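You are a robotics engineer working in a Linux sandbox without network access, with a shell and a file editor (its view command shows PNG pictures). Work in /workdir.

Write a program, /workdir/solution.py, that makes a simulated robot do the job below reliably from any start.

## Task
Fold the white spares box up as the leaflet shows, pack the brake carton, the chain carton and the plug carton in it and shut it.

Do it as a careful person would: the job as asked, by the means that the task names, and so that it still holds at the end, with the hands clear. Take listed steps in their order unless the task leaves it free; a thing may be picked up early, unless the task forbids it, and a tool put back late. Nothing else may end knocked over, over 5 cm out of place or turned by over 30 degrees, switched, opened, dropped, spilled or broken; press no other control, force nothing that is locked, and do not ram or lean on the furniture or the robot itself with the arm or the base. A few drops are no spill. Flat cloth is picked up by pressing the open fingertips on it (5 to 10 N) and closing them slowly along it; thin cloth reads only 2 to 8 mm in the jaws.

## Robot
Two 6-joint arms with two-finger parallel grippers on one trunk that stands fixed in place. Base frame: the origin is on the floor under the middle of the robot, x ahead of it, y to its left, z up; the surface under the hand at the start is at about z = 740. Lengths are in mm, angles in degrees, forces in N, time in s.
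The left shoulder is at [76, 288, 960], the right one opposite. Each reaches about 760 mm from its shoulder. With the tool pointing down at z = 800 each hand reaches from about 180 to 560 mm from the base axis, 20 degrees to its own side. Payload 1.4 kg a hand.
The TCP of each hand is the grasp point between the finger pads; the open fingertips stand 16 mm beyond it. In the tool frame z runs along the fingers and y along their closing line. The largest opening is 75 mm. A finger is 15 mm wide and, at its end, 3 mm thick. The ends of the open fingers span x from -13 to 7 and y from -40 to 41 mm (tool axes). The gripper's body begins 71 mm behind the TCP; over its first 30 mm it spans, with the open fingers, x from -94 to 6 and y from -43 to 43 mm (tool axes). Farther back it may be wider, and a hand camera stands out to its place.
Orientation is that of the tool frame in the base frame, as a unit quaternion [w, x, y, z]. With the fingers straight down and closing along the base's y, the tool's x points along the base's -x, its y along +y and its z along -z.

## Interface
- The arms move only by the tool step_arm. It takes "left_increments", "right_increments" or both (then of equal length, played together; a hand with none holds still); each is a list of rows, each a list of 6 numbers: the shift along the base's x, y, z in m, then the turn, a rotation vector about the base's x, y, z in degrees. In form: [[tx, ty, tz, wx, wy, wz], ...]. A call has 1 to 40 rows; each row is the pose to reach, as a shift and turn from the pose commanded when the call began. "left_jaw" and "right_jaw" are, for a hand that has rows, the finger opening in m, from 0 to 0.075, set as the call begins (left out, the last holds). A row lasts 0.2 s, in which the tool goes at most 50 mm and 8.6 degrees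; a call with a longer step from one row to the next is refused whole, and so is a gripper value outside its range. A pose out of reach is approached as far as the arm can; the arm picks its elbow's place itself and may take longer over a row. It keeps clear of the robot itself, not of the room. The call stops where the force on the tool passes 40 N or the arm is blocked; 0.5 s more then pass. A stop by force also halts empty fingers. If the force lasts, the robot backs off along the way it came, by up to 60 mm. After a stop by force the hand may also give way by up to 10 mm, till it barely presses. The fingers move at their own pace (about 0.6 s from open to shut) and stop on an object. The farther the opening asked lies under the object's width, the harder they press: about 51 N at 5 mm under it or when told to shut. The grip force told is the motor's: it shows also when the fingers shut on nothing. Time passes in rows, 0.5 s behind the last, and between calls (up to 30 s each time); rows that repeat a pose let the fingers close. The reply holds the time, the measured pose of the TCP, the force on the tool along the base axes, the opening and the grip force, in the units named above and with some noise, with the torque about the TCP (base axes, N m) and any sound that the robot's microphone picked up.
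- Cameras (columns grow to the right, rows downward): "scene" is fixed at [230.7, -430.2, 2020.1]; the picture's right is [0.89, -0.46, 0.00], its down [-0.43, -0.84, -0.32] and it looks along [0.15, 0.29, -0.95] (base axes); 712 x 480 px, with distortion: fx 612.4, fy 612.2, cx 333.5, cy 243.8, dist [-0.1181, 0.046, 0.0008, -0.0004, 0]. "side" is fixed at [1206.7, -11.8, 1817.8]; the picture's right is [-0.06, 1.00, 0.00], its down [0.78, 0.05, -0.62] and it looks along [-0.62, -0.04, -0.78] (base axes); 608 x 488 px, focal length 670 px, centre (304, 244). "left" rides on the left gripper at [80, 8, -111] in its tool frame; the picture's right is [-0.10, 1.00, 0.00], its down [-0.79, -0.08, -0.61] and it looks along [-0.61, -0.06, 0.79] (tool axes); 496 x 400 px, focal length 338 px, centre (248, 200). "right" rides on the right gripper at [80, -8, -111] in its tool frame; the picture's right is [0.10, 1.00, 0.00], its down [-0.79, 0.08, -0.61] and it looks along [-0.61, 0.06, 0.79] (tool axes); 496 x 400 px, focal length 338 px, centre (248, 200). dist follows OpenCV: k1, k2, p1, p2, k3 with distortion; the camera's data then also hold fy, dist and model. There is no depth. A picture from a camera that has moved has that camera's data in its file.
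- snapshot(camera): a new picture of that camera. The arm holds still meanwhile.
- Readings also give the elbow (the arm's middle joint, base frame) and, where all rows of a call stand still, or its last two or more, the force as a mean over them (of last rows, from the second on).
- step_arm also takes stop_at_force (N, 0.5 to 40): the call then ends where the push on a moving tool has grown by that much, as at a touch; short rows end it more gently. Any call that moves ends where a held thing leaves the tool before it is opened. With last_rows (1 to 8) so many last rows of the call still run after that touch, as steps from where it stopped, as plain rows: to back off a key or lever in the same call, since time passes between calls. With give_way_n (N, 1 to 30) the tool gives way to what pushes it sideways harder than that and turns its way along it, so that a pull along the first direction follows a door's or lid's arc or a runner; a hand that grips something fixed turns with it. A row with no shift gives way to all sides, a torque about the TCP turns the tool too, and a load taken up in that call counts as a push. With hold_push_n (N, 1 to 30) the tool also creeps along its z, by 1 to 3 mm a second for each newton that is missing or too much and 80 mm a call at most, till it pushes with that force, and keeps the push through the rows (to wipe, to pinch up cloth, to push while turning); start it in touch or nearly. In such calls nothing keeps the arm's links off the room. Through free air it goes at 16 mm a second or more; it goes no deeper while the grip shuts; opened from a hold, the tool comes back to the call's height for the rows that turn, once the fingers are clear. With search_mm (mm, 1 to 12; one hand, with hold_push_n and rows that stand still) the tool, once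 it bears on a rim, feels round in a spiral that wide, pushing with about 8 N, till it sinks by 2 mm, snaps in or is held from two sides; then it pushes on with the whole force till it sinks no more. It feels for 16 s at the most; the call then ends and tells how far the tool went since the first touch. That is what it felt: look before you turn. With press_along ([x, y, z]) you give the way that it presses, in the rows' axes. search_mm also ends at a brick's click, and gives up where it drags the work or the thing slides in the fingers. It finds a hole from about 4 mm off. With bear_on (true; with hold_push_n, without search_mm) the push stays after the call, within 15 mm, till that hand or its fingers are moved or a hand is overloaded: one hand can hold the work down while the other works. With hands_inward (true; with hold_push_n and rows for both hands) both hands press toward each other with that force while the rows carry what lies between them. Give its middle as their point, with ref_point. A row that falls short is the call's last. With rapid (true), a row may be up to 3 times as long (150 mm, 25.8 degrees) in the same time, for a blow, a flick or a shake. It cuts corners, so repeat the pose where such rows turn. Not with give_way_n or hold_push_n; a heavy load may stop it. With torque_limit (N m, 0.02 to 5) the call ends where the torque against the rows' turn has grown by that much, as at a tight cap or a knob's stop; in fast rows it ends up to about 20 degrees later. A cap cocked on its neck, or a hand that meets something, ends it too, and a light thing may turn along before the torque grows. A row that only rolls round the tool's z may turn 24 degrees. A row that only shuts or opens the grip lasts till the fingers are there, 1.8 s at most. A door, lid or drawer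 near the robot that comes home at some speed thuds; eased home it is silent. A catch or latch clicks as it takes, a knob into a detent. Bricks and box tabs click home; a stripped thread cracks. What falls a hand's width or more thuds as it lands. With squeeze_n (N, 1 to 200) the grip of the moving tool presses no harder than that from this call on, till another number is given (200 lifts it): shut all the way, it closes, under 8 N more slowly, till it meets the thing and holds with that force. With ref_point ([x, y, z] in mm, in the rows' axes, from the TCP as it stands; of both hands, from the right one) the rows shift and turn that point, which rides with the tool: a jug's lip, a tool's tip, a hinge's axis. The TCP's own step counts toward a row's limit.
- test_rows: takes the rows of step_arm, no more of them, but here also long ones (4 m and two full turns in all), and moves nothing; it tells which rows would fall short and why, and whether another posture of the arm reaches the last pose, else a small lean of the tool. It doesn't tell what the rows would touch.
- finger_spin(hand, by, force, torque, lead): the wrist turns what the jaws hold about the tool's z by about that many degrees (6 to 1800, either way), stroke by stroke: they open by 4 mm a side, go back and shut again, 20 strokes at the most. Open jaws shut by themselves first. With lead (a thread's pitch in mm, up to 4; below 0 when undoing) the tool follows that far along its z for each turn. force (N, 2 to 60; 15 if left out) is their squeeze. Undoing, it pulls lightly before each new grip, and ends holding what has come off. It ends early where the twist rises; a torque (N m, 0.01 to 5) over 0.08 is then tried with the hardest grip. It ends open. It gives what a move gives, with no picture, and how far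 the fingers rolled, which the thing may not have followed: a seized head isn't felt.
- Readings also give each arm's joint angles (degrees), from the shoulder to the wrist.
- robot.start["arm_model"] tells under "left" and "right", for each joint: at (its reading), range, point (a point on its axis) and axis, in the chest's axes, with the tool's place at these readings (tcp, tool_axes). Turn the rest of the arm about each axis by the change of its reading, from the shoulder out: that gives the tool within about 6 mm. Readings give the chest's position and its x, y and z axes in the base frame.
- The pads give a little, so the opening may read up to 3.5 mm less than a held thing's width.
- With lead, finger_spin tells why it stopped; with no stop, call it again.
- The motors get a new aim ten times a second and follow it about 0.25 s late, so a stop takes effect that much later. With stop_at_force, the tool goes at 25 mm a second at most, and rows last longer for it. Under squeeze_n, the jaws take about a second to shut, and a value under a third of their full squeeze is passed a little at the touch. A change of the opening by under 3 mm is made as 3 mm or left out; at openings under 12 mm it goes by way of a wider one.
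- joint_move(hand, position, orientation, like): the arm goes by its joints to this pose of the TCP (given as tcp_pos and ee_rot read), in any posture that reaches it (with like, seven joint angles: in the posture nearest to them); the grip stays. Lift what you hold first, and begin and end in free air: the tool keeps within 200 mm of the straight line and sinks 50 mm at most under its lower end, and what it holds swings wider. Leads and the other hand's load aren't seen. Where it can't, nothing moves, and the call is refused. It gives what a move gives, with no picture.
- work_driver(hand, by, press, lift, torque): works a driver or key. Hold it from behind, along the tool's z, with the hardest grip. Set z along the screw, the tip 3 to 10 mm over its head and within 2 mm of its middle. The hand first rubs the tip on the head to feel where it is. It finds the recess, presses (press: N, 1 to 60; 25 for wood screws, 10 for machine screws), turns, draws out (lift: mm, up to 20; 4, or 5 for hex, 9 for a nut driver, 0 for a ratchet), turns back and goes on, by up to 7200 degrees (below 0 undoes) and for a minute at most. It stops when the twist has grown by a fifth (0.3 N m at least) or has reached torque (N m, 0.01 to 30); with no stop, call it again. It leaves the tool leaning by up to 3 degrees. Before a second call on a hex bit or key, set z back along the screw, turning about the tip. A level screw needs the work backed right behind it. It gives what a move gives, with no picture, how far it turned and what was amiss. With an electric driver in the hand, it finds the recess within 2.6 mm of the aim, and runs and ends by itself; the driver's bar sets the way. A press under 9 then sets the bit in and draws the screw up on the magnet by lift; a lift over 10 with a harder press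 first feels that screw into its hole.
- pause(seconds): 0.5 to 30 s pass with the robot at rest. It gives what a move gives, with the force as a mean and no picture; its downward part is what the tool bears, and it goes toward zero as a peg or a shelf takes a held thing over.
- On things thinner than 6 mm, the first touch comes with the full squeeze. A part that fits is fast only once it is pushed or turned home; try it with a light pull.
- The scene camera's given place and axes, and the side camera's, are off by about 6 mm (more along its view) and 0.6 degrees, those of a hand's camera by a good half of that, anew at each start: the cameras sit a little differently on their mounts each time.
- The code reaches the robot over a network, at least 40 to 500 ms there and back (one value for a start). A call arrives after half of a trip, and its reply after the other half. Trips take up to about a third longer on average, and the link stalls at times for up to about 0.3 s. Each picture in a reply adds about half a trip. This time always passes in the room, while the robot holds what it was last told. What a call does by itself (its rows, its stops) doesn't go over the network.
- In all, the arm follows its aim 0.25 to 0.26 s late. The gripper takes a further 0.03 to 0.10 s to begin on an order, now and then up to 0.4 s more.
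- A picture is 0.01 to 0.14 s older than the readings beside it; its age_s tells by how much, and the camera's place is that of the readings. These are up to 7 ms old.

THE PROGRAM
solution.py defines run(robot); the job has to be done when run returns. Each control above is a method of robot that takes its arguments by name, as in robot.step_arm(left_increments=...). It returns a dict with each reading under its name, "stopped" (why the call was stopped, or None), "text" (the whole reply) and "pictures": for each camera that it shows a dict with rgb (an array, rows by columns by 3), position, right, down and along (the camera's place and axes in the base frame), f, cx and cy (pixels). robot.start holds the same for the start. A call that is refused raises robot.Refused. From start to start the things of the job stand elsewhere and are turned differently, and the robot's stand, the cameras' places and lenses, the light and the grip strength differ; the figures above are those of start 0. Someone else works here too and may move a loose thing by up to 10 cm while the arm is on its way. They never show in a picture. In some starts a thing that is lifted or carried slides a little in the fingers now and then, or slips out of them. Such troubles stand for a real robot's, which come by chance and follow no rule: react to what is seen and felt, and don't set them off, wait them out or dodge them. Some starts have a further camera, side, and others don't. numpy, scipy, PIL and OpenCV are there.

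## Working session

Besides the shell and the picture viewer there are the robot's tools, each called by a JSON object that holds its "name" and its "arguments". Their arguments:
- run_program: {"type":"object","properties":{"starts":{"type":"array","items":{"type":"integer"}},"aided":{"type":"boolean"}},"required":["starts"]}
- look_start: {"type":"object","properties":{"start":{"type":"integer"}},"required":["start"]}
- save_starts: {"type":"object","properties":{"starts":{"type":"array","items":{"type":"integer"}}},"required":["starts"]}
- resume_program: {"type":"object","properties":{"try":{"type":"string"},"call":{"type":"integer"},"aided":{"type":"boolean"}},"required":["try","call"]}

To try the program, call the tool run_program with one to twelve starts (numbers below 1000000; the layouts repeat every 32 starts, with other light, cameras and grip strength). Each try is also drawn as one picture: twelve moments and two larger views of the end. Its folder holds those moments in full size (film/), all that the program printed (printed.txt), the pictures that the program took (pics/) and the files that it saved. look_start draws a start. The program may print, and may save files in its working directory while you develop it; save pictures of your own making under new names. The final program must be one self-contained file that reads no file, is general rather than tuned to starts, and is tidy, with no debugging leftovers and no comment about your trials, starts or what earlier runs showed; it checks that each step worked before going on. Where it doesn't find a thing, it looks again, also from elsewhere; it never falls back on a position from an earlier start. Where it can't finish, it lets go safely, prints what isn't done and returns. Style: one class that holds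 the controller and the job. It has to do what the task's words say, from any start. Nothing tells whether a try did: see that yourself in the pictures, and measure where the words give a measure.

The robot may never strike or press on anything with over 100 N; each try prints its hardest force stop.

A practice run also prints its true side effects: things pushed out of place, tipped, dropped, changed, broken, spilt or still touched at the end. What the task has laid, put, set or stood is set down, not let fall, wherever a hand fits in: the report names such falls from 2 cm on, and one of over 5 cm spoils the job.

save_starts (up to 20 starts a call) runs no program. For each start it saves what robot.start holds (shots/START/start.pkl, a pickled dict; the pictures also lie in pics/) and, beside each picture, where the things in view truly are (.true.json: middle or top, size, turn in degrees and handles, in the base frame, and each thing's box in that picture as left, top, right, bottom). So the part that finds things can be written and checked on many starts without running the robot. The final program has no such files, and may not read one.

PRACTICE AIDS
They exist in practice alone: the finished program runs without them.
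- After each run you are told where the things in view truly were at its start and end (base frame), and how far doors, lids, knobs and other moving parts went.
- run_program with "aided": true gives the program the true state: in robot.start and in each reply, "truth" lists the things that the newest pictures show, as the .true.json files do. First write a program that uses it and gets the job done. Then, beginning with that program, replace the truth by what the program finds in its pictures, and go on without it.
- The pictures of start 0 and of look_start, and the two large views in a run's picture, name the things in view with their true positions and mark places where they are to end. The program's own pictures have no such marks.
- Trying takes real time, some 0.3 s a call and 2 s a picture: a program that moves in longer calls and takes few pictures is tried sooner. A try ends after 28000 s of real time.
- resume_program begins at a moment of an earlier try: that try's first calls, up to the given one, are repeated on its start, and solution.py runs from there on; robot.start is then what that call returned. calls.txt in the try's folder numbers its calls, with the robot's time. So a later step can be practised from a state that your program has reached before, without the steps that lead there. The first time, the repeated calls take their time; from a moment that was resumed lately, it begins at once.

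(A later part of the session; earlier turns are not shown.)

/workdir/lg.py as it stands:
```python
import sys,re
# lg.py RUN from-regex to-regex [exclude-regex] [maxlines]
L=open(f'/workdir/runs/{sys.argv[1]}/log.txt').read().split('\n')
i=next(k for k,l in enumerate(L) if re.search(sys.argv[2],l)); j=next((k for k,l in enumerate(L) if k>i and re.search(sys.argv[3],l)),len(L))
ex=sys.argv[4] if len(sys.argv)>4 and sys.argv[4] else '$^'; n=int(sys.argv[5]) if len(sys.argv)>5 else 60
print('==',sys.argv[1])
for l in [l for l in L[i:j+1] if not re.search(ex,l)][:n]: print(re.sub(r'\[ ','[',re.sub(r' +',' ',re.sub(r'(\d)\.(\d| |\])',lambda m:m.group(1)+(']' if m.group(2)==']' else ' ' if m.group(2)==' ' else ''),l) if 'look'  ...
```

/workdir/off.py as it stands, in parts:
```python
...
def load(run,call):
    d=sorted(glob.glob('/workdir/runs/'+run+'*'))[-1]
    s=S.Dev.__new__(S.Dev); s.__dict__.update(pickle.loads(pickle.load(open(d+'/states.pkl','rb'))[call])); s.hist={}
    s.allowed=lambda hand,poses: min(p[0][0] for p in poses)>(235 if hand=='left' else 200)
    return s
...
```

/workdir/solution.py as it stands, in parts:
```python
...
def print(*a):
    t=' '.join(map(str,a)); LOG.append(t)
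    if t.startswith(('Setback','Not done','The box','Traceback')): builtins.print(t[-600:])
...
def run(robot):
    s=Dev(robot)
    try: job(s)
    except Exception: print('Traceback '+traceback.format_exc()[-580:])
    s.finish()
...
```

```bash
cd /workdir; cut -c1-210 runs/092_start48/log.txt | grep -v "steer: " | head -70
```

```text
[1044 #650] INJECT dropped: lid=-1 box(371, 141, -21, 0)
[1044 #650] STEP 6: 
[1063 #661] flat (array([121.5, -18.3,   0. ]), array([88., 24., 22.]), 88, np.float64(2.2)): 
[1063 #661] top [121.5 -18.3  22. ]: 
[1069 #664] on top: r tip[122.3 -18.1  21.3] F[-3 -7  7] w0 
[1075 #665] dragged: r tip[193.   -7.5  20.4] F[-6 -7  7] w0 
   #668 look r 115/0.84 moved[-2.3  1.3 -1. ] 
[1091 #675] plug carton [542.7  73.1 740. ] 82 (0, 40, 0) -> (array([553. ,  70.7, 740. ]), 75, np.float64(3.3)): 
[1097 #680] gripped: r tip[190.7   0.6   6.3] F[-7 -8  1] w24 
[1102 #682] over slot 60 lean 25: r tip[63.5  4.2 85.8] F[-3 -8 -1] w24 
   #684 glance r 56/0.84 off[-1.5  1.1 -0.7]
[1107 #686] down: r tip[58.4  5.3  9.8] F[-4 -9  7] w24 
[1114 #691] placed (array([59.5,  4. ,  3. ]), 88, np.float64(3.0)): 
[1118 #692] STEP 7: 
   #695 glance r 75/0.69 off[-3.5  4.1 -0.3]
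[1130 #699] held: r tip[-13.2 -73.1  34.4] F[0 1 3] w9  box(370, 137, -21, 0)
[1135 #702] carried [400. 165.   8.]: r tip[-13.6 -73.4  36.4] F[-1  0 -2] w9  box(392, 161, 9, 1)
   #704 look l 92/0.73 moved[-4.5 -0.   1.1] 
[1146 #706] lid up: l tip[-11.7  75.7 166.2] F[6 2 0] w75 bw=87 lid=6 box(392, 161, 9, 0)
[1173 #727] INJECT no tuck:  box(393, 165, 10, 0)
[1190 #734] pressed: l tip[-10.9   9.7  53.1] F[-1  4 13] w75  box(394, 160, 10, 0)
[1208 #740] blobs [array([12.4, -7.6, 20. ]), array([64.6, -9.8, 20. ])]: rbe=86 bw=51 lbe=88 lid=51 flap=48 box(394, 159, 10, 0)
   #742 look l 145/0.88 moved[ 3.1 -4.8  1. ] lid=53±5(51) flap=47±5(48)
   #745 glance r 70/0.81 off[-0.5  0.5 -1.6]
[1224 #748] held: r tip[-15.8 -72.1  29.3] F[-5 -4  0] w9  box(395, 158, 10, 0)
[1229 #752] carried [400. 165.   8.]: r tip[-14.1 -72.2  33.2] F[ 0  1 -1] w9  box(399, 162, 8, 1)
   #754 look l 57/0.88 moved[ 2.5 -0.7  0. ] 
[1250 #764] lid up: l tip[-11.2  14.9  76.9] F[-1  4  6] w75 rw=93 rbe=90 bw=90 lbe=90 lid=67 flap=49 box(400, 166, 8, 0)
[1290 #791] pressed: l tip[-9.6 11.2 50.5] F[1 0 4] w75 
   #795 look l 132/0.83 moved[-0.1 -3.4 -1.4] rbe=83±3(89)
The box is folded, packed and shut.
[1319 #805] blobs []:  box(400, 159, 7, 0)
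[1319 #805] final True: 
```

```bash
cd /workdir; cp -r dev dev_092; head -32 runs/089_start43/log.txt | cut -c1-200; python3 lg.py 089_start43 INJECT "STEP 7" | cut -c1-170 | head -14; python3 lg.py 089_start56 INJECT "STEP 6" | cut -c1-170 | head -24
```

```text
[0 #2] located [440.8  53.9 -55.1] 280/0.78:  box(428, 51, -55, 0)
   #4 look l 131/0.98 moved[-13.5  -7.4   0.3] 
   #6 look l 117/0.95 moved[-0.  -0.7 -0.9] 
   #8 look l 92/0.94 moved[-0.2 -0.  -0. ] 
   #10 look l 115/0.83 moved[-0.   0.3  0.2] 
[12 #10] board [ 466.2 -267.9  740. ] 81.0: 
[12 #10] STEP 0: 
   #24 look l 78/0.97 moved[-0.1  0.2  0.1] 
   #29 stopped in row 5 (left hand): touch
[31 #32] squeeze: l tip[-120.3   -1.1    0.1] F[-4  3 23] w47  box(429, 50, -55, 0)
   #33 stopped in row 16 (left hand): the force on the tool passed its limit at 46 N (the readings are from after the stop); th
Setback (side walls up): the left arm met something
   #35 left hand SHORT: row 3 (row 3: joint 4 at its end (1 is at the shoulder); short by 13.0 mm and 0.0 degrees)
[46 #40] located [431.8  30.8 -59.2] 317/0.89: ls=15 box(433, 36, -59, 0)
   #42 look l 61/0.94 moved[ 0.3  0.  -0.4] ls=0±6(15)
[52 #42] STEP 0: 
   #56 look l 85/0.98 moved[ 0.4 -0.2  0.2] ls=10±3(15)
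   #59 stopped in row 4 (left hand): touch
[71 #62] squeeze: l tip[-120.     0.4   -0.1] F[-4 -5 24] w47  box(434, 36, -59, 0)
[76 #64] roll 36: l tip[-114.7    0.2   12.3] F[ 5 -3 22] w43 ls=59 box(434, 35, -59, 0)
   #67 look l 99/0.93 moved[ 2.5 -1.4  0.2] ls=29±3(29)
   #81 glance l 143/0.85 off[-2.6  1.2 -2.4]
[92 #85] pinched: l tip[-115.4   -1.9   21. ] F[0 0 7] w2 ls=53 box(437, 34, -58, 0)
[101 #89] carried [350. 255. -78.]: l tip[-91.1  -3.9  29.8] F[ 0 -1  4] w2 fw=1 ls=92 rs=1 box(350, 251, -77, 1)
[104 #92] let go: ls=52 box(354, 240, -76, 0)
   #93 look l 61/0.95 moved[  1.1 -15.2   1.6] ls=51±3(52)
   #107 glance l 90/0.93 off[-0.2  0.4 -2.2]
[113 #111] pinched: l tip[-106.9   -0.8   22.9] F[0 0 6] w2 ls=67 box(353, 241, -75, 0)
[117 #115] carried [350. 255. -78.]: l tip[-90.   -1.5  27.8] F[1 0 2] w2 ls=91 box(351, 250, -77, 0)
[120 #118] let go: ls=52 box(355, 239, -77, 0)
   #119 look l 75/0.97 moved[  3.2 -15.2   0.4] 
   #133 glance l 88/0.92 off[-0.7 -0.2 -1.7]
== 089_start43
[942 #671] INJECT lay_carton: 
[952 #675] lost: r tip[139 -203 72] F[-1 0 -2] w0 
[952 #675] over slot -48 lean 15: r tip[139 -203 72] F[-1 0 -2] w0 
[953 #676] placed False: 
[964 #683] brake carton [436 -100 740 ] 78 (0, 10, 0) -> (array([439, -96 , 740 ]), 78, np.float64(0)): 
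[968 #686] gripped: r tip[137 -203 4] F[0 1 1] w45 
[973 #688] over slot -48 lean 15: r tip[-51 2 76 ] F[0 2 -1] w45 
 #690 glance r 50/03 off[1 1 -0]
[978 #692] down: r tip[-46 4 8 ] F[-3 -11 4] w45 
[983 #697] placed (array([-45, 7, 3 ]), 88, np.float64(0)): 
[994 #704] chain carton [461 -267 752 ] 76 (0, 20, 0) -> (array([463, -272, 752 ]), 76, np.float64(0)): 
[998 #707] gripped: r tip[223 -359 16] F[1 -1 1] w39 
[1004 #709] over slot 12 lean 20: r tip[12 4 72] F[-2 -8 0] w39 
== 089_start56
[732 #571] INJECT bend_panel: 
[737 #574] left wing held: l tip[-102 171 88] F[-1 -1 1] w2 bw=33 lid=-2 box(355, 237, -87, 2)
 #575 left hand SHORT: row 19 (row 19: joint 4 at its end (1 is at the shoulder); short by 5 mm and 8 degrees)
 #576 left hand SHORT: row 1 (row 1: joint 4 at its end (1 is at the shoulder); short by 5 mm and 4 degrees)
[748 #577] over: l tip[-74 169 80 ] F[-2 -2 5] w2 bw=32 lid=27 lw=140 box(369, 191, -79, 30)
 #578 left hand SHORT: row 1 (row 1: joint 4 at its end (1 is at the shoulder); short by 5 mm and 4 degrees)
[752 #580] bent: bw=28 rbe=82 lid=7 lw=83 box(364, 179, -79, 0)
 #582 look l 129/0.80 moved[-26.8 -47.3 7.5] bw=32±4(28) lid=2±4(7) lw=85±3(83)
 #596 glance l 69/07 off[1 1 -2]
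[764 #601] pinched: l tip[-94 -2 27 ] F[-2 -4 4] w2 box(364, 178, -79, 0)
[770 #605] carried [345 270 -95]: l tip[-95 -2 28] F[0 -1 2] w2 box(347, 262, -96, 1)
[772 #608] let go: box(347, 262, -96, 0)
 #609 look l 88/0.82 moved[0.2 -1.8 -0.8] lid=2±3(7)
 #611 look l 77/0.85 moved[0. -0.2 0.1] lid=2±3(7)
[781 #615] left wing held: l tip[-96 170 88] F[0 -2 0] w2 box(348, 264, -96, 0)
[792 #618] over: l tip[-70 178 78] F[-2 -3 2] w2 lid=9 lw=158 box(347, 264, -94, 4)
[797 #621] bent: lid=8 lw=94 box(349, 262, -95, 0)
 #623 look l 84/0.84 moved[1.5 -1.5 1.1] bw=33±4(28) lid=3±5(8)
 #625 look l 96/0.84 moved[-0.1 -0.1 -0. ] lid=3±3(8)
[807 #629] right wing held: l tip[102 171 88] F[0 -1 -1] w2 box(350, 262, -95, 0)
[818 #632] over: l tip[70 176 80] F[2 -2 5] w2 bw=29 lid=10 rw=157 box(348, 263, -97, 4)
[823 #635] bent: lid=8 rw=93 box(351, 261, -96, 0)
 #637 look l 113/0.79 moved[2.4 -0.1 -0.7] 
```

```bash
cd /workdir; python3 final.py solution.py; cp solution.py final_093.py; python3 -c "import solution"; grep -n "self.log\|self.report\|open(\|pickle\|truth\|print(" solution.py; python3 - <<'EOF'
import ast,builtins,symtable
src=open('/workdir/solution.py').read(); t=ast.parse(src)
import solution as S
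# every global name and every self.attribute that is read has to exist
def walk(tab):
    for s in tab.get_symbols():
        if s.is_global() and s.is_referenced() and not hasattr(S,s.get_name()) and not hasattr(builtins,s.get_name()): print('undefined',s.get_name())
    for c in tab.get_children(): walk(c)
walk(symtable.symtable(src,'s','exec'))
st={n.attr for n in ast.walk(t) if isinstance(n,ast.Attribute) and isinstance(n.ctx,ast.Store)}
print({n.attr for n in ast.walk(t) if isinstance(n,ast.Attribute) and isinstance(n.value,ast.Name) and n.value.id=='self'}-st-set(dir(S.BoxFolder)))
import pickle
class R:
    class Refused(Exception): pass
    start=pickle.load(open('shots/5/start.pkl','rb'))
    def snapshot(s,camera): return {**s.start,'text':'','stopped':None}
    def step_arm(s,**k): raise SystemExit('reached the first move')
try: S.run(R())
except SystemExit as e: print(e)
EOF
```

```text
unused: [] | lines 1901 | longest 132
1893:                print(f'Setback ({steps[done][1]}): {setback}')
1897:        print(f'Not done: {undone}.' if undone else 'The box is folded, packed and shut.')
undefined name
undefined panel
undefined x
undefined y
undefined z
undefined sign
set()
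reached the first move
```

{"name": "run_program", "arguments": {"starts": [1021,2494,3967,4800,5540,6438,7377,8345,9308,10669,11536,12491], "aided": false}}

```text
start 1021: the program ran to its end; ended at 1114 s after 749 calls; force stops 1, the hardest at 40 N; side effects: none; picture: runs/093_start1021/film.png
truly, at the start (base frame, mm): white spares box middle [433.0, 164.0, 741.0], turned -113.0 degrees; brake carton middle [378.0, -176.0, 762.0], turned -88.0 degrees; white spares box inside top [435.0, 163.0, 743.0], turned -113.0 degrees; chain carton middle [463.0, -179.0, 761.0], turned -98.0 degrees; plug carton middle [548.0, -181.0, 763.0], turned -89.0 degrees; white spares box right front ear middle [292.0, 92.0, 741.0], turned to -0.0 degrees (shut 90.0, open 0.0); white spares box right side middle [387.0, 53.0, 741.0], turned to 0.0 degrees (shut 90.0, open 0.0); white spares box wall top middle [315.0, 213.0, 741.0], turned to -0.0 degrees (shut 90.0, open 0.0); white spares box front wall middle [340.0, 203.0, 741.0], turned to -0.0 degrees (shut 90.0, open 0.0); white spares box inner wall middle [290.0, 224.0, 741.0], turned to -0.0 degrees (shut 90.0, open 0.0); white spares box right back ear middle [479.0, 14.0, 741.0], turned to 0.0 degrees (shut 90.0, open 0.0); white spares box left front ear middle [385.0, 315.0, 741.0], turned to -0.0 degrees (shut 90.0, open 0.0); white spares box back wall middle [526.0, 125.0, 741.0], turned to -0.0 degrees (shut 90.0, open 0.0); white spares box left side middle [480.0, 275.0, 741.0], turned to 0.0 degrees (shut 90.0, open 0.0); orange t-shirt middle [653.0, -352.0, 775.0], its own corners (two of the hem, then the upper outer ends) [[648.0, -433.0, 742.0], [630.0, -357.0, 741.0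], [751.0, -336.0, 741.0], [580.0, -413.0, 743.0]], the middle of its top edge [706.0, -261.0, 742.0], 17% lying open; spares board middle [458.0, -178.0, 746.0], turned -92.0 degrees
truly, at the end (base frame, mm): white spares box middle [402.0, 163.0, 741.0], turned 8.0 degrees; brake carton middle [353.0, 161.0, 753.0], turned -83.0 degrees; white spares box inside top [402.0, 164.0, 743.0], turned 8.0 degrees; chain carton middle [411.0, 173.0, 752.0], turned -83.0 degrees; plug carton middle [460.0, 176.0, 754.0], turned -83.0 degrees; white spares box left back ear middle [324.0, 226.0, 765.0], turned to 89.5 degrees (shut 90.0, open 0.0); white spares box back wall middle [392.0, 239.0, 766.0], turned to 88.6 degrees (shut 90.0, open 0.0); white spares box right back ear middle [461.0, 244.0, 766.0], turned to 89.5 degrees (shut 90.0, open 0.0); white spares box lid middle [401.0, 169.0, 788.0], turned to 92.7 degrees (shut 90.0, open 0.0); white spares box left lid wing middle [311.0, 154.0, 770.0], turned to 92.9 degrees (shut 90.0, open 0.0); white spares box left side middle [307.0, 150.0, 766.0], turned to 91.5 degrees (shut 90.0, open 0.0); spares board middle [458.0, -178.0, 746.0], turned -92.0 degrees; white spares box right lid wing middle [492.0, 178.0, 770.0], turned to 92.7 degrees (shut 90.0, open 0.0); white spares box right side middle [498.0, 175.0, 766.0], turned to 89.3 degrees (shut 90.0, open 0.0); orange t-shirt middle [653.0, -352.0, 775.0], its own corners (two of the hem, then the upper outer ends) [[648.0, -433.0, 742.0], [630.0, -357.0, 741.0], [751.0, -336.0, 741.0], [580.0, -413.0, 743.0]], the middle of its top edge [706.0, -261.0, 742.0], 17% lying open
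truly, parts that move: white spares box right front ear turns from 90 (shut) to 0 (open) degrees: -0 at the start, -41.7 to 142.1 on the way, 89.6 at the end; white spares box right side turns from 90 (shut) to 0 (open) degrees: 0 at the start, 0 to 151.5 on the way, 89.3 at the end; white spares box wall top turns from 90 (shut) to 0 (open) degrees: -0 at the start, -0 to 97 on the way, 80.7 at the end; white spares box front wall turns from 90 (shut) to 0 (open) degrees: -0 at the start, -0.4 to 91 on the way, 89.5 at the end; white spares box inner wall turns from 90 (shut) to 0 (open) degrees: -0 at the start, -0 to 110.4 on the way, 98.3 at the end; white spares box right back ear turns from 90 (shut) to 0 (open) degrees: 0 at the start, -42.2 to 138.1 on the way, 89.5 at the end; white spares box left front ear turns from 90 (shut) to 0 (open) degrees: -0 at the start, -42 to 136.7 on the way, 89.6 at the end; white spares box back wall turns from 90 (shut) to 0 (open) degrees: -0 at the start, -1.4 to 90.5 on the way, 88.6 at the end
Setback (side walls up): the left arm met something
The box is folded, packed and shut.

start 2494: the program ran to its end; ended at 1367 s after 769 calls; force stops 1, the hardest at 53 N; side effects: none; picture: runs/093_start2494/film.png
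truly, at the start (base frame, mm): white spares box middle [502.0, 197.0, 741.0], turned -36.0 degrees; brake carton middle [332.0, -168.0, 762.0], turned -80.0 degrees; white spares box inside top [503.0, 198.0, 743.0], turned -36.0 degrees; chain carton middle [417.0, -159.0, 761.0], turned -90.0 degrees; plug carton middle [501.0, -150.0, 763.0], turned -81.0 degrees; spares board middle [412.0, -159.0, 746.0], turned -84.0 degrees; white spares box left front ear middle [345.0, 183.0, 741.0], turned to -0.0 degrees (shut 90.0, open 0.0); white spares box inner wall middle [412.0, 71.0, 741.0], turned to -0.0 degrees (shut 90.0, open 0.0); white spares box wall top middle [428.0, 93.0, 741.0], turned to -0.0 degrees (shut 90.0, open 0.0); white spares box front wall middle [444.0, 115.0, 741.0], turned to -0.0 degrees (shut 90.0, open 0.0); white spares box left side middle [404.0, 267.0, 741.0], turned to 0.0 degrees (shut 90.0, open 0.0); white spares box right front ear middle [541.0, 43.0, 741.0], turned to -0.0 degrees (shut 90.0, open 0.0); white spares box left back ear middle [462.0, 348.0, 741.0], turned to 0.0 degrees (shut 90.0, open 0.0); white spares box back wall middle [561.0, 279.0, 741.0], turned to -0.0 degrees (shut 90.0, open 0.0); white spares box right side middle [601.0, 127.0, 741.0], turned to 0.0 degrees (shut 90.0, open 0.0); white spares box right back ear middle [659.0, 208.0, 741.0], turned to 0.0 degrees (shut 90.0, open 0.0)
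truly, at the end (base frame, mm): white spares box middle [408.0, 169.0, 741.0], turned 9.0 degrees; brake carton middle [359.0, 165.0, 753.0], turned -81.0 degrees; white spares box inside top [408.0, 170.0, 743.0], turned 9.0 degrees; chain carton middle [418.0, 180.0, 752.0], turned -81.0 degrees; plug carton middle [461.0, 189.0, 754.0], turned -81.0 degrees; white spares box left back ear middle [329.0, 231.0, 765.0], turned to 89.5 degrees (shut 90.0, open 0.0); white spares box back wall middle [396.0, 246.0, 766.0], turned to 87.5 degrees (shut 90.0, open 0.0); white spares box right back ear middle [466.0, 252.0, 766.0], turned to 89.4 degrees (shut 90.0, open 0.0); white spares box lid middle [407.0, 176.0, 788.0], turned to 93.6 degrees (shut 90.0, open 0.0); white spares box left lid wing middle [318.0, 159.0, 770.0], turned to 93.2 degrees (shut 90.0, open 0.0); spares board middle [412.0, -159.0, 746.0], turned -84.0 degrees; white spares box left side middle [313.0, 154.0, 766.0], turned to 91.5 degrees (shut 90.0, open 0.0); white spares box right lid wing middle [498.0, 187.0, 770.0], turned to 93.0 degrees (shut 90.0, open 0.0); white spares box right side middle [504.0, 184.0, 766.0], turned to 89.4 degrees (shut 90.0, open 0.0)
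truly, parts that move: white spares box left front ear turns from 90 (shut) to 0 (open) degrees: -0 at the start, -43.3 to 143.4 on the way, 89.6 at the end; white spares box inner wall turns from 90 (shut) to 0 (open) degrees: -0 at the start, -0 to 110.4 on the way, 99.5 at the end; white spares box wall top turns from 90 (shut) to 0 (open) degrees: -0 at the start, -0 to 98.4 on the way, 79.6 at the end; white spares box front wall turns from 90 (shut) to 0 (open) degrees: -0 at the start, -0.2 to 90.6 on the way, 89.5 at the end; white spares box left side turns from 90 (shut) to 0 (open) degrees: 0 at the start, 0 to 152 on the way, 91.5 at the end; white spares box right front ear turns from 90 (shut) to 0 (open) degrees: -0 at the start, -43.4 to 142.7 on the way, 89.6 at the end; white spares box left back ear turns from 90 (shut) to 0 (open) degrees: 0 at the start, -43.8 to 142 on the way, 89.5 at the end; white spares box back wall turns from 90 (shut) to 0 (open) degrees: -0 at the start, -1.3 to 90.5 on the way, 87.5 at the end
The box is folded, packed and shut.

start 3967: the program ran to its end; ended at 1086 s after 770 calls; force stops 0; side effects: none; picture: runs/093_start3967/film.png
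truly, at the start (base frame, mm): white spares box middle [410.0, 197.0, 741.0], turned 19.0 degrees; brake carton middle [483.0, -262.0, 762.0], turned 6.0 degrees; white spares box inside top [409.0, 198.0, 743.0], turned 19.0 degrees; chain carton middle [481.0, -177.0, 761.0], turned -4.0 degrees; plug carton middle [478.0, -92.0, 763.0], turned 5.0 degrees; white spares box left side middle [296.0, 158.0, 741.0], turned to 0.0 degrees (shut 90.0, open 0.0); white spares box back wall middle [377.0, 292.0, 741.0], turned to -0.0 degrees (shut 90.0, open 0.0); white spares box left back ear middle [264.0, 252.0, 741.0], turned to 0.0 degrees (shut 90.0, open 0.0); white spares box front wall middle [443.0, 101.0, 741.0], turned to -0.0 degrees (shut 90.0, open 0.0); white spares box left front ear middle [329.0, 61.0, 741.0], turned to -0.0 degrees (shut 90.0, open 0.0); white spares box wall top middle [452.0, 75.0, 741.0], turned to -0.0 degrees (shut 90.0, open 0.0); white spares box inner wall middle [460.0, 50.0, 741.0], turned to -0.0 degrees (shut 90.0, open 0.0); white spares box right side middle [524.0, 236.0, 741.0], turned to 0.0 degrees (shut 90.0, open 0.0); white spares box lid middle [346.0, 382.0, 741.0], turned to 0.0 degrees (shut 90.0, open 0.0); white spares box right back ear middle [492.0, 330.0, 741.0], turned to 0.0 degrees (shut 90.0, open 0.0); white spares box left lid wing middle [241.0, 349.0, 741.0], turned to 0.0 degrees (shut 90.0, open 0.0)
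truly, at the end (base frame, mm): white spares box middle [405.0, 162.0, 741.0], turned 6.0 degrees; brake carton middle [356.0, 158.0, 753.0], turned 96.0 degrees; white spares box inside top [405.0, 164.0, 743.0], turned 6.0 degrees; plug carton middle [462.0, 174.0, 754.0], turned 96.0 degrees; white spares box left back ear middle [328.0, 228.0, 765.0], turned to 89.5 degrees (shut 90.0, open 0.0); white spares box back wall middle [396.0, 240.0, 766.0], turned to 87.5 degrees (shut 90.0, open 0.0); white spares box right back ear middle [466.0, 243.0, 766.0], turned to 89.4 degrees (shut 90.0, open 0.0); white spares box lid middle [404.0, 169.0, 788.0], turned to 93.6 degrees (shut 90.0, open 0.0); white spares box left lid wing middle [314.0, 157.0, 770.0], turned to 93.3 degrees (shut 90.0, open 0.0); white spares box left side middle [310.0, 152.0, 766.0], turned to 91.5 degrees (shut 90.0, open 0.0); spares board middle [481.0, -182.0, 746.0], turned 2.0 degrees; white spares box right lid wing middle [495.0, 177.0, 770.0], turned to 92.7 degrees (shut 90.0, open 0.0); white spares box right side middle [501.0, 173.0, 766.0], turned to 89.4 degrees (shut 90.0, open 0.0)
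truly, parts that move: white spares box left side turns from 90 (shut) to 0 (open) degrees: 0 at the start, 0 to 152.1 on the way, 91.5 at the end; white spares box back wall turns from 90 (shut) to 0 (open) degrees: -0 at the start, -1.4 to 90.5 on the way, 87.5 at the end; white spares box left back ear turns from 90 (shut) to 0 (open) degrees: 0 at the start, -44.5 to 140.1 on the way, 89.5 at the end; white spares box front wall turns from 90 (shut) to 0 (open) degrees: -0 at the start, -0.2 to 90.6 on the way, 89.5 at the end; white spares box left front ear turns from 90 (shut) to 0 (open) degrees: -0 at the start, -44 to 145.1 on the way, 89.6 at the end; white spares box wall top turns from 90 (shut) to 0 (open) degrees: -0 at the start, -0 to 98.3 on the way, 81 at the end; white spares box inner wall turns from 90 (shut) to 0 (open) degrees: -0 at the start, -0 to 110.9 on the way, 98 at the end; white spares box right side turns from 90 (shut) to 0 (open) degrees: 0 at the start, 0 to 151.7 on the way, 89.4 at the end
The box is folded, packed and shut.

start 4800: the program ran to its end; ended at 997 s after 716 calls; force stops 0; side effects: none; picture: runs/093_start4800/film.png
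truly, at the start (base frame, mm): white spares box middle [360.0, 78.0, 741.0], turned -78.0 degrees; brake carton middle [439.0, -321.0, 762.0], turned 18.0 degrees; white spares box inside top [362.0, 79.0, 743.0], turned -78.0 degrees; chain carton middle [419.0, -238.0, 761.0], turned 8.0 degrees; plug carton middle [398.0, -156.0, 763.0], turned 17.0 degrees; spares board middle [420.0, -243.0, 746.0], turned 14.0 degrees; white spares box front wall middle [262.0, 58.0, 741.0], turned to -0.0 degrees (shut 90.0, open 0.0); white spares box wall top middle [235.0, 52.0, 741.0], turned to -0.0 degrees (shut 90.0, open 0.0); white spares box inner wall middle [208.0, 47.0, 741.0], turned to 0.0 degrees (shut 90.0, open 0.0); white spares box left side middle [335.0, 196.0, 741.0], turned to 0.0 degrees (shut 90.0, open 0.0); white spares box left front ear middle [235.0, 175.0, 741.0], turned to -0.0 degrees (shut 90.0, open 0.0); white spares box right side middle [385.0, -40.0, 741.0], turned to 0.0 degrees (shut 90.0, open 0.0); white spares box back wall middle [459.0, 99.0, 741.0], turned to -0.0 degrees (shut 90.0, open 0.0); white spares box right front ear middle [285.0, -61.0, 741.0], turned to -0.0 degrees (shut 90.0, open 0.0); white spares box left back ear middle [434.0, 217.0, 741.0], turned to 0.0 degrees (shut 90.0, open 0.0); white spares box right back ear middle [483.0, -19.0, 741.0], turned to 0.0 degrees (shut 90.0, open 0.0)
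truly, at the end (base frame, mm): white spares box middle [404.0, 159.0, 741.0], turned 7.0 degrees; brake carton middle [357.0, 157.0, 753.0], turned 97.0 degrees; white spares box inside top [404.0, 161.0, 743.0], turned 7.0 degrees; chain carton middle [415.0, 162.0, 752.0], turned 97.0 degrees; plug carton middle [466.0, 155.0, 754.0], turned 97.0 degrees; white spares box left back ear middle [327.0, 223.0, 765.0], turned to 89.5 degrees (shut 90.0, open 0.0); white spares box back wall middle [395.0, 236.0, 766.0], turned to 87.6 degrees (shut 90.0, open 0.0); spares board middle [420.0, -243.0, 746.0], turned 14.0 degrees; white spares box right back ear middle [465.0, 240.0, 766.0], turned to 89.4 degrees (shut 90.0, open 0.0); white spares box lid middle [403.0, 166.0, 790.0], turned to 91.7 degrees (shut 90.0, open 0.0); white spares box left lid wing middle [313.0, 151.0, 772.0], turned to 92.5 degrees (shut 90.0, open 0.0); white spares box left side middle [309.0, 147.0, 766.0], turned to 91.5 degrees (shut 90.0, open 0.0); white spares box right lid wing middle [494.0, 174.0, 772.0], turned to 92.2 degrees (shut 90.0, open 0.0); orange t-shirt middle [653.0, -402.0, 775.0], its own corners (two of the hem, then the upper outer ends) [[648.0, -483.0, 742.0], [630.0, -407.0, 741.0], [751.0, -386.0, 741.0], [580.0, -463.0, 743.0]], the middle of its top edge [706.0, -311.0, 742.0], 17% lying open; white spares box right side middle [500.0, 171.0, 766.0], turned to 89.1 degrees (shut 90.0, open 0.0)
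truly, parts that move: white spares box front wall turns from 90 (shut) to 0 (open) degrees: -0 at the start, -0.3 to 90.8 on the way, 89.5 at the end; white spares box wall top turns from 90 (shut) to 0 (open) degrees: -0 at the start, -0 to 98 on the way, 80.3 at the end; white spares box inner wall turns from 90 (shut) to 0 (open) degrees: 0 at the start, 0 to 111 on the way, 98.7 at the end; white spares box left side turns from 90 (shut) to 0 (open) degrees: 0 at the start, 0 to 150.8 on the way, 91.5 at the end; white spares box left front ear turns from 90 (shut) to 0 (open) degrees: -0 at the start, -38.8 to 140.4 on the way, 89.6 at the end; white spares box right side turns from 90 (shut) to 0 (open) degrees: 0 at the start, 0 to 151.7 on the way, 89.1 at the end; white spares box back wall turns from 90 (shut) to 0 (open) degrees: -0 at the start, -1.4 to 90.6 on the way, 87.6 at the end; white spares box right front ear turns from 90 (shut) to 0 (open) degrees: -0 at the start, -42.4 to 147 on the way, 89.6 at the end
The box is folded, packed and shut.

start 5540: the program ran to its end; ended at 1096 s after 732 calls; force stops 0; side effects: none; picture: runs/093_start5540/film.png
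truly, at the start (base frame, mm): white spares box middle [410.0, 186.0, 741.0], turned -98.0 degrees; brake carton middle [234.0, -101.0, 762.0], turned -72.0 degrees; white spares box inside top [412.0, 186.0, 743.0], turned -98.0 degrees; chain carton middle [316.0, -81.0, 761.0], turned -82.0 degrees; plug carton middle [399.0, -60.0, 763.0], turned -73.0 degrees; spares board middle [311.0, -82.0, 746.0], turned -76.0 degrees; white spares box front wall middle [310.0, 201.0, 741.0], turned to -0.0 degrees (shut 90.0, open 0.0); white spares box wall top middle [283.0, 204.0, 741.0], turned to -0.0 degrees (shut 90.0, open 0.0); white spares box left side middle [428.0, 305.0, 741.0], turned to 0.0 degrees (shut 90.0, open 0.0); white spares box left front ear middle [326.0, 320.0, 741.0], turned to -0.0 degrees (shut 90.0, open 0.0); white spares box inner wall middle [257.0, 208.0, 741.0], turned to -0.0 degrees (shut 90.0, open 0.0); white spares box right front ear middle [291.0, 81.0, 741.0], turned to -0.0 degrees (shut 90.0, open 0.0); white spares box back wall middle [510.0, 171.0, 741.0], turned to -0.0 degrees (shut 90.0, open 0.0); white spares box right side middle [393.0, 67.0, 741.0], turned to 0.0 degrees (shut 90.0, open 0.0); white spares box left back ear middle [527.0, 291.0, 741.0], turned to 0.0 degrees (shut 90.0, open 0.0); white spares box right back ear middle [492.0, 52.0, 741.0], turned to 0.0 degrees (shut 90.0, open 0.0)
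truly, at the end (base frame, mm): white spares box middle [405.0, 156.0, 741.0], turned 8.0 degrees; brake carton middle [358.0, 156.0, 753.0], turned -87.0 degrees; white spares box inside top [405.0, 157.0, 743.0], turned 8.0 degrees; chain carton middle [416.0, 160.0, 752.0], turned -83.0 degrees; plug carton middle [462.0, 170.0, 754.0], turned -83.0 degrees; white spares box left back ear middle [327.0, 219.0, 765.0], turned to 89.5 degrees (shut 90.0, open 0.0); white spares box back wall middle [395.0, 232.0, 766.0], turned to 87.9 degrees (shut 90.0, open 0.0); white spares box right back ear middle [464.0, 238.0, 766.0], turned to 89.4 degrees (shut 90.0, open 0.0); white spares box lid middle [404.0, 162.0, 790.0], turned to 91.8 degrees (shut 90.0, open 0.0); white spares box left lid wing middle [314.0, 147.0, 772.0], turned to 92.8 degrees (shut 90.0, open 0.0); white spares box left side middle [310.0, 142.0, 766.0], turned to 91.5 degrees (shut 90.0, open 0.0); white spares box right lid wing middle [495.0, 172.0, 772.0], turned to 93.2 degrees (shut 90.0, open 0.0); orange t-shirt middle [603.0, -252.0, 775.0], its own corners (two of the hem, then the upper outer ends) [[598.0, -333.0, 742.0], [580.0, -257.0, 741.0], [701.0, -236.0, 741.0], [530.0, -313.0, 743.0]], the middle of its top edge [656.0, -161.0, 742.0], 17% lying open; white spares box right side middle [501.0, 169.0, 766.0], turned to 89.1 degrees (shut 90.0, open 0.0); spares board middle [311.0, -82.0, 746.0], turned -76.0 degrees
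truly, parts that move: white spares box front wall turns from 90 (shut) to 0 (open) degrees: -0 at the start, -0 to 90.8 on the way, 89.5 at the end; white spares box wall top turns from 90 (shut) to 0 (open) degrees: -0 at the start, -0 to 97.7 on the way, 80.7 at the end; white spares box left side turns from 90 (shut) to 0 (open) degrees: 0 at the start, 0 to 151.8 on the way, 91.5 at the end; white spares box left front ear turns from 90 (shut) to 0 (open) degrees: -0 at the start, -42.9 to 137.4 on the way, 89.6 at the end; white spares box inner wall turns from 90 (shut) to 0 (open) degrees: -0 at the start, -0 to 109.9 on the way, 98.4 at the end; white spares box right front ear turns from 90 (shut) to 0 (open) degrees: -0 at the start, -41.7 to 141.2 on the way, 89.6 at the end; white spares box back wall turns from 90 (shut) to 0 (open) degrees: -0 at the start, -1.4 to 90.6 on the way, 87.9 at the end; white spares box right side turns from 90 (shut) to 0 (open) degrees: 0 at the start, 0 to 151.6 on the way, 89.1 at the end
The box is folded, packed and shut.

start 6438: the program ran to its end; ended at 1108 s after 770 calls; force stops 0; side effects: none; picture: runs/093_start6438/film.png
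truly, at the start (base frame, mm): white spares box middle [421.0, 162.0, 741.0], turned -1.0 degrees; brake carton middle [388.0, -184.0, 762.0], turned -77.0 degrees; white spares box inside top [421.0, 164.0, 743.0], turned -1.0 degrees; chain carton middle [472.0, -171.0, 761.0], turned -87.0 degrees; plug carton middle [556.0, -158.0, 763.0], turned -78.0 degrees; white spares box left side middle [300.0, 164.0, 741.0], turned to 0.0 degrees (shut 90.0, open 0.0); spares board middle [467.0, -172.0, 746.0], turned -81.0 degrees; white spares box left front ear middle [299.0, 61.0, 741.0], turned to -0.0 degrees (shut 90.0, open 0.0); white spares box front wall middle [419.0, 61.0, 741.0], turned to -0.0 degrees (shut 90.0, open 0.0); white spares box left back ear middle [301.0, 264.0, 741.0], turned to 0.0 degrees (shut 90.0, open 0.0); white spares box wall top middle [419.0, 34.0, 741.0], turned to -0.0 degrees (shut 90.0, open 0.0); white spares box inner wall middle [419.0, 7.0, 741.0], turned to -0.0 degrees (shut 90.0, open 0.0); white spares box back wall middle [422.0, 263.0, 741.0], turned to -0.0 degrees (shut 90.0, open 0.0); white spares box right side middle [541.0, 161.0, 741.0], turned to 0.0 degrees (shut 90.0, open 0.0); white spares box left lid wing middle [313.0, 363.0, 741.0], turned to 0.0 degrees (shut 90.0, open 0.0); white spares box right front ear middle [540.0, 58.0, 741.0], turned to -0.0 degrees (shut 90.0, open 0.0)
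truly, at the end (base frame, mm): white spares box middle [406.0, 163.0, 741.0], turned 9.0 degrees; brake carton middle [357.0, 163.0, 753.0], turned -81.0 degrees; white spares box inside top [406.0, 165.0, 743.0], turned 9.0 degrees; chain carton middle [415.0, 174.0, 752.0], turned -81.0 degrees; plug carton middle [462.0, 189.0, 754.0], turned -81.0 degrees; white spares box left back ear middle [327.0, 225.0, 765.0], turned to 89.5 degrees (shut 90.0, open 0.0); white spares box back wall middle [395.0, 240.0, 766.0], turned to 88.0 degrees (shut 90.0, open 0.0); white spares box right back ear middle [464.0, 246.0, 766.0], turned to 89.4 degrees (shut 90.0, open 0.0); white spares box lid middle [405.0, 170.0, 789.0], turned to 92.6 degrees (shut 90.0, open 0.0); white spares box left lid wing middle [315.0, 153.0, 770.0], turned to 92.0 degrees (shut 90.0, open 0.0); white spares box left side middle [312.0, 149.0, 766.0], turned to 91.5 degrees (shut 90.0, open 0.0); spares board middle [467.0, -172.0, 746.0], turned -81.0 degrees; white spares box right lid wing middle [496.0, 181.0, 771.0], turned to 92.4 degrees (shut 90.0, open 0.0); white spares box right side middle [502.0, 178.0, 766.0], turned to 89.2 degrees (shut 90.0, open 0.0); orange t-shirt middle [653.0, -352.0, 775.0], its own corners (two of the hem, then the upper outer ends) [[648.0, -433.0, 742.0], [630.0, -357.0, 741.0], [751.0, -336.0, 741.0], [580.0, -413.0, 743.0]], the middle of its top edge [706.0, -261.0, 742.0], 17% lying open
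truly, parts that move: white spares box left side turns from 90 (shut) to 0 (open) degrees: 0 at the start, 0 to 151.5 on the way, 91.5 at the end; white spares box left front ear turns from 90 (shut) to 0 (open) degrees: -0 at the start, -41.7 to 135.1 on the way, 89.6 at the end; white spares box front wall turns from 90 (shut) to 0 (open) degrees: -0 at the start, -0.7 to 90.9 on the way, 89.5 at the end; white spares box left back ear turns from 90 (shut) to 0 (open) degrees: 0 at the start, -42.2 to 140.3 on the way, 89.5 at the end; white spares box wall top turns from 90 (shut) to 0 (open) degrees: -0 at the start, -0 to 98.1 on the way, 79.9 at the end; white spares box inner wall turns from 90 (shut) to 0 (open) degrees: -0 at the start, -0.1 to 110.6 on the way, 99.1 at the end; white spares box back wall turns from 90 (shut) to 0 (open) degrees: -0 at the start, -1.3 to 90.5 on the way, 88 at the end; white spares box right side turns from 90 (shut) to 0 (open) degrees: 0 at the start, 0 to 152 on the way, 89.2 at the end
The box is folded, packed and shut.

start 7377: the program ran to its end; ended at 1199 s after 719 calls; force stops 0; side effects: none; picture: runs/093_start7377/film.png
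truly, at the start (base frame, mm): white spares box middle [414.0, 117.0, 741.0], turned -10.0 degrees; brake carton middle [436.0, -181.0, 762.0], turned -93.0 degrees; white spares box inside top [415.0, 119.0, 743.0], turned -10.0 degrees; chain carton middle [521.0, -191.0, 761.0], turned -103.0 degrees; plug carton middle [605.0, -202.0, 763.0], turned -94.0 degrees; white spares box left side middle [296.0, 139.0, 741.0], turned to 0.0 degrees (shut 90.0, open 0.0); white spares box left front ear middle [277.0, 39.0, 741.0], turned to -0.0 degrees (shut 90.0, open 0.0); white spares box front wall middle [396.0, 18.0, 741.0], turned to -0.0 degrees (shut 90.0, open 0.0); white spares box left back ear middle [314.0, 238.0, 741.0], turned to 0.0 degrees (shut 90.0, open 0.0); white spares box wall top middle [391.0, -9.0, 741.0], turned to -0.0 degrees (shut 90.0, open 0.0); white spares box inner wall middle [386.0, -35.0, 741.0], turned to -0.0 degrees (shut 90.0, open 0.0); white spares box back wall middle [433.0, 217.0, 741.0], turned to -0.0 degrees (shut 90.0, open 0.0); white spares box right side middle [533.0, 96.0, 741.0], turned to 0.0 degrees (shut 90.0, open 0.0); white spares box right front ear middle [514.0, -5.0, 741.0], turned to -0.0 degrees (shut 90.0, open 0.0); white spares box left lid wing middle [342.0, 333.0, 741.0], turned to 0.0 degrees (shut 90.0, open 0.0); white spares box lid middle [450.0, 311.0, 741.0], turned to 0.0 degrees (shut 90.0, open 0.0)
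truly, at the end (base frame, mm): white spares box middle [408.0, 169.0, 741.0], turned 8.0 degrees; white spares box inside top [407.0, 171.0, 743.0], turned 8.0 degrees; chain carton middle [416.0, 179.0, 752.0], turned -82.0 degrees; plug carton middle [464.0, 185.0, 754.0], turned -83.0 degrees; white spares box left back ear middle [329.0, 232.0, 765.0], turned to 89.5 degrees (shut 90.0, open 0.0); white spares box back wall middle [397.0, 246.0, 766.0], turned to 87.4 degrees (shut 90.0, open 0.0); white spares box right back ear middle [466.0, 252.0, 766.0], turned to 89.4 degrees (shut 90.0, open 0.0); white spares box lid middle [407.0, 176.0, 789.0], turned to 93.0 degrees (shut 90.0, open 0.0); white spares box left lid wing middle [317.0, 161.0, 771.0], turned to 93.0 degrees (shut 90.0, open 0.0); white spares box left side middle [313.0, 156.0, 766.0], turned to 91.5 degrees (shut 90.0, open 0.0); spares board middle [516.0, -191.0, 746.0], turned -97.0 degrees; white spares box right lid wing middle [497.0, 186.0, 771.0], turned to 92.6 degrees (shut 90.0, open 0.0); white spares box right side middle [503.0, 183.0, 766.0], turned to 89.3 degrees (shut 90.0, open 0.0)
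truly, parts that move: white spares box left side turns from 90 (shut) to 0 (open) degrees: 0 at the start, 0 to 151.6 on the way, 91.5 at the end; white spares box left front ear turns from 90 (shut) to 0 (open) degrees: -0 at the start, -42.2 to 149.6 on the way, 89.6 at the end; white spares box front wall turns from 90 (shut) to 0 (open) degrees: -0 at the start, -0 to 90.6 on the way, 89.5 at the end; white spares box left back ear turns from 90 (shut) to 0 (open) degrees: 0 at the start, -42.6 to 142 on the way, 89.5 at the end; white spares box wall top turns from 90 (shut) to 0 (open) degrees: -0 at the start, -0 to 98.1 on the way, 79.9 at the end; white spares box inner wall turns from 90 (shut) to 0 (open) degrees: -0 at the start, -0 to 110.2 on the way, 99.1 at the end; white spares box back wall turns from 90 (shut) to 0 (open) degrees: -0 at the start, -1.3 to 90.6 on the way, 87.4 at the end; white spares box right side turns from 90 (shut) to 0 (open) degrees: 0 at the start, 0 to 152.7 on the way, 89.3 at the end
The box is folded, packed and shut.

start 8345: the program ran to its end; ended at 1430 s after 785 calls; force stops 0; side effects: none; picture: runs/093_start8345/film.png
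truly, at the start (base frame, mm): white spares box middle [514.0, 62.0, 741.0], turned 101.0 degrees; brake carton middle [382.0, -203.0, 762.0], turned -73.0 degrees; white spares box inside top [512.0, 62.0, 743.0], turned 101.0 degrees; chain carton middle [465.0, -185.0, 761.0], turned -83.0 degrees; plug carton middle [548.0, -167.0, 763.0], turned -74.0 degrees; white spares box lid flap middle [232.0, 8.0, 741.0], turned to 0.0 degrees (shut 90.0, open 0.0); white spares box right lid wing middle [297.0, 133.0, 741.0], turned to 0.0 degrees (shut 90.0, open 0.0); white spares box lid middle [321.0, 25.0, 741.0], turned to 0.0 degrees (shut 90.0, open 0.0); white spares box back wall middle [415.0, 43.0, 741.0], turned to -0.0 degrees (shut 90.0, open 0.0); white spares box right back ear middle [393.0, 161.0, 741.0], turned to 0.0 degrees (shut 90.0, open 0.0); spares board middle [460.0, -186.0, 746.0], turned -77.0 degrees; white spares box left lid wing middle [339.0, -84.0, 741.0], turned to 0.0 degrees (shut 90.0, open 0.0); white spares box left back ear middle [438.0, -75.0, 741.0], turned to 0.0 degrees (shut 90.0, open 0.0); white spares box right side middle [491.0, 180.0, 741.0], turned to 0.0 degrees (shut 90.0, open 0.0); white spares box left side middle [537.0, -57.0, 741.0], turned to 0.0 degrees (shut 90.0, open 0.0); white spares box front wall middle [613.0, 81.0, 741.0], turned to -0.0 degrees (shut 90.0, open 0.0)
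truly, at the end (base frame, mm): white spares box middle [405.0, 160.0, 741.0], turned 8.0 degrees; brake carton middle [355.0, 163.0, 753.0], turned -82.0 degrees; white spares box inside top [405.0, 162.0, 743.0], turned 8.0 degrees; chain carton middle [414.0, 171.0, 752.0], turned -82.0 degrees; plug carton middle [462.0, 182.0, 754.0], turned -82.0 degrees; white spares box left back ear middle [327.0, 223.0, 765.0], turned to 89.5 degrees (shut 90.0, open 0.0); white spares box back wall middle [394.0, 237.0, 766.0], turned to 88.0 degrees (shut 90.0, open 0.0); white spares box right back ear middle [464.0, 243.0, 766.0], turned to 89.4 degrees (shut 90.0, open 0.0); white spares box lid middle [404.0, 167.0, 789.0], turned to 92.6 degrees (shut 90.0, open 0.0); white spares box left lid wing middle [315.0, 151.0, 770.0], turned to 94.2 degrees (shut 90.0, open 0.0); spares board middle [460.0, -189.0, 746.0], turned -79.0 degrees; white spares box left side middle [310.0, 147.0, 766.0], turned to 91.4 degrees (shut 90.0, open 0.0); white spares box right lid wing middle [495.0, 177.0, 770.0], turned to 93.2 degrees (shut 90.0, open 0.0); white spares box right side middle [501.0, 174.0, 766.0], turned to 89.3 degrees (shut 90.0, open 0.0)
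truly, parts that move: white spares box lid flap turns from 90 (shut) to 0 (open) degrees: 0 at the start, -1.6 to 103 on the way, 87.2 at the end; white spares box right lid wing turns from 90 (shut) to 0 (open) degrees: 0 at the start, -1.1 to 157.5 on the way, 93.2 at the end; white spares box lid turns from 90 (shut) to 0 (open) degrees: 0 at the start, -1.9 to 92.6 on the way, 92.6 at the end; white spares box back wall turns from 90 (shut) to 0 (open) degrees: -0 at the start, -1.9 to 90.5 on the way, 88 at the end; white spares box right back ear turns from 90 (shut) to 0 (open) degrees: 0 at the start, -49.1 to 138.7 on the way, 89.4 at the end; white spares box left lid wing turns from 90 (shut) to 0 (open) degrees: 0 at the start, 0 to 159.2 on the way, 94.2 at the end; white spares box left back ear turns from 90 (shut) to 0 (open) degrees: 0 at the start, -44.7 to 140.3 on the way, 89.5 at the end; white spares box right side turns from 90 (shut) to 0 (open) degrees: 0 at the start, 0 to 153.3 on the way, 89.3 at the end
The box is folded, packed and shut.

start 9308: the program ran to its end; ended at 1280 s after 732 calls; force stops 0; side effects: none; picture: runs/093_start9308/film.png
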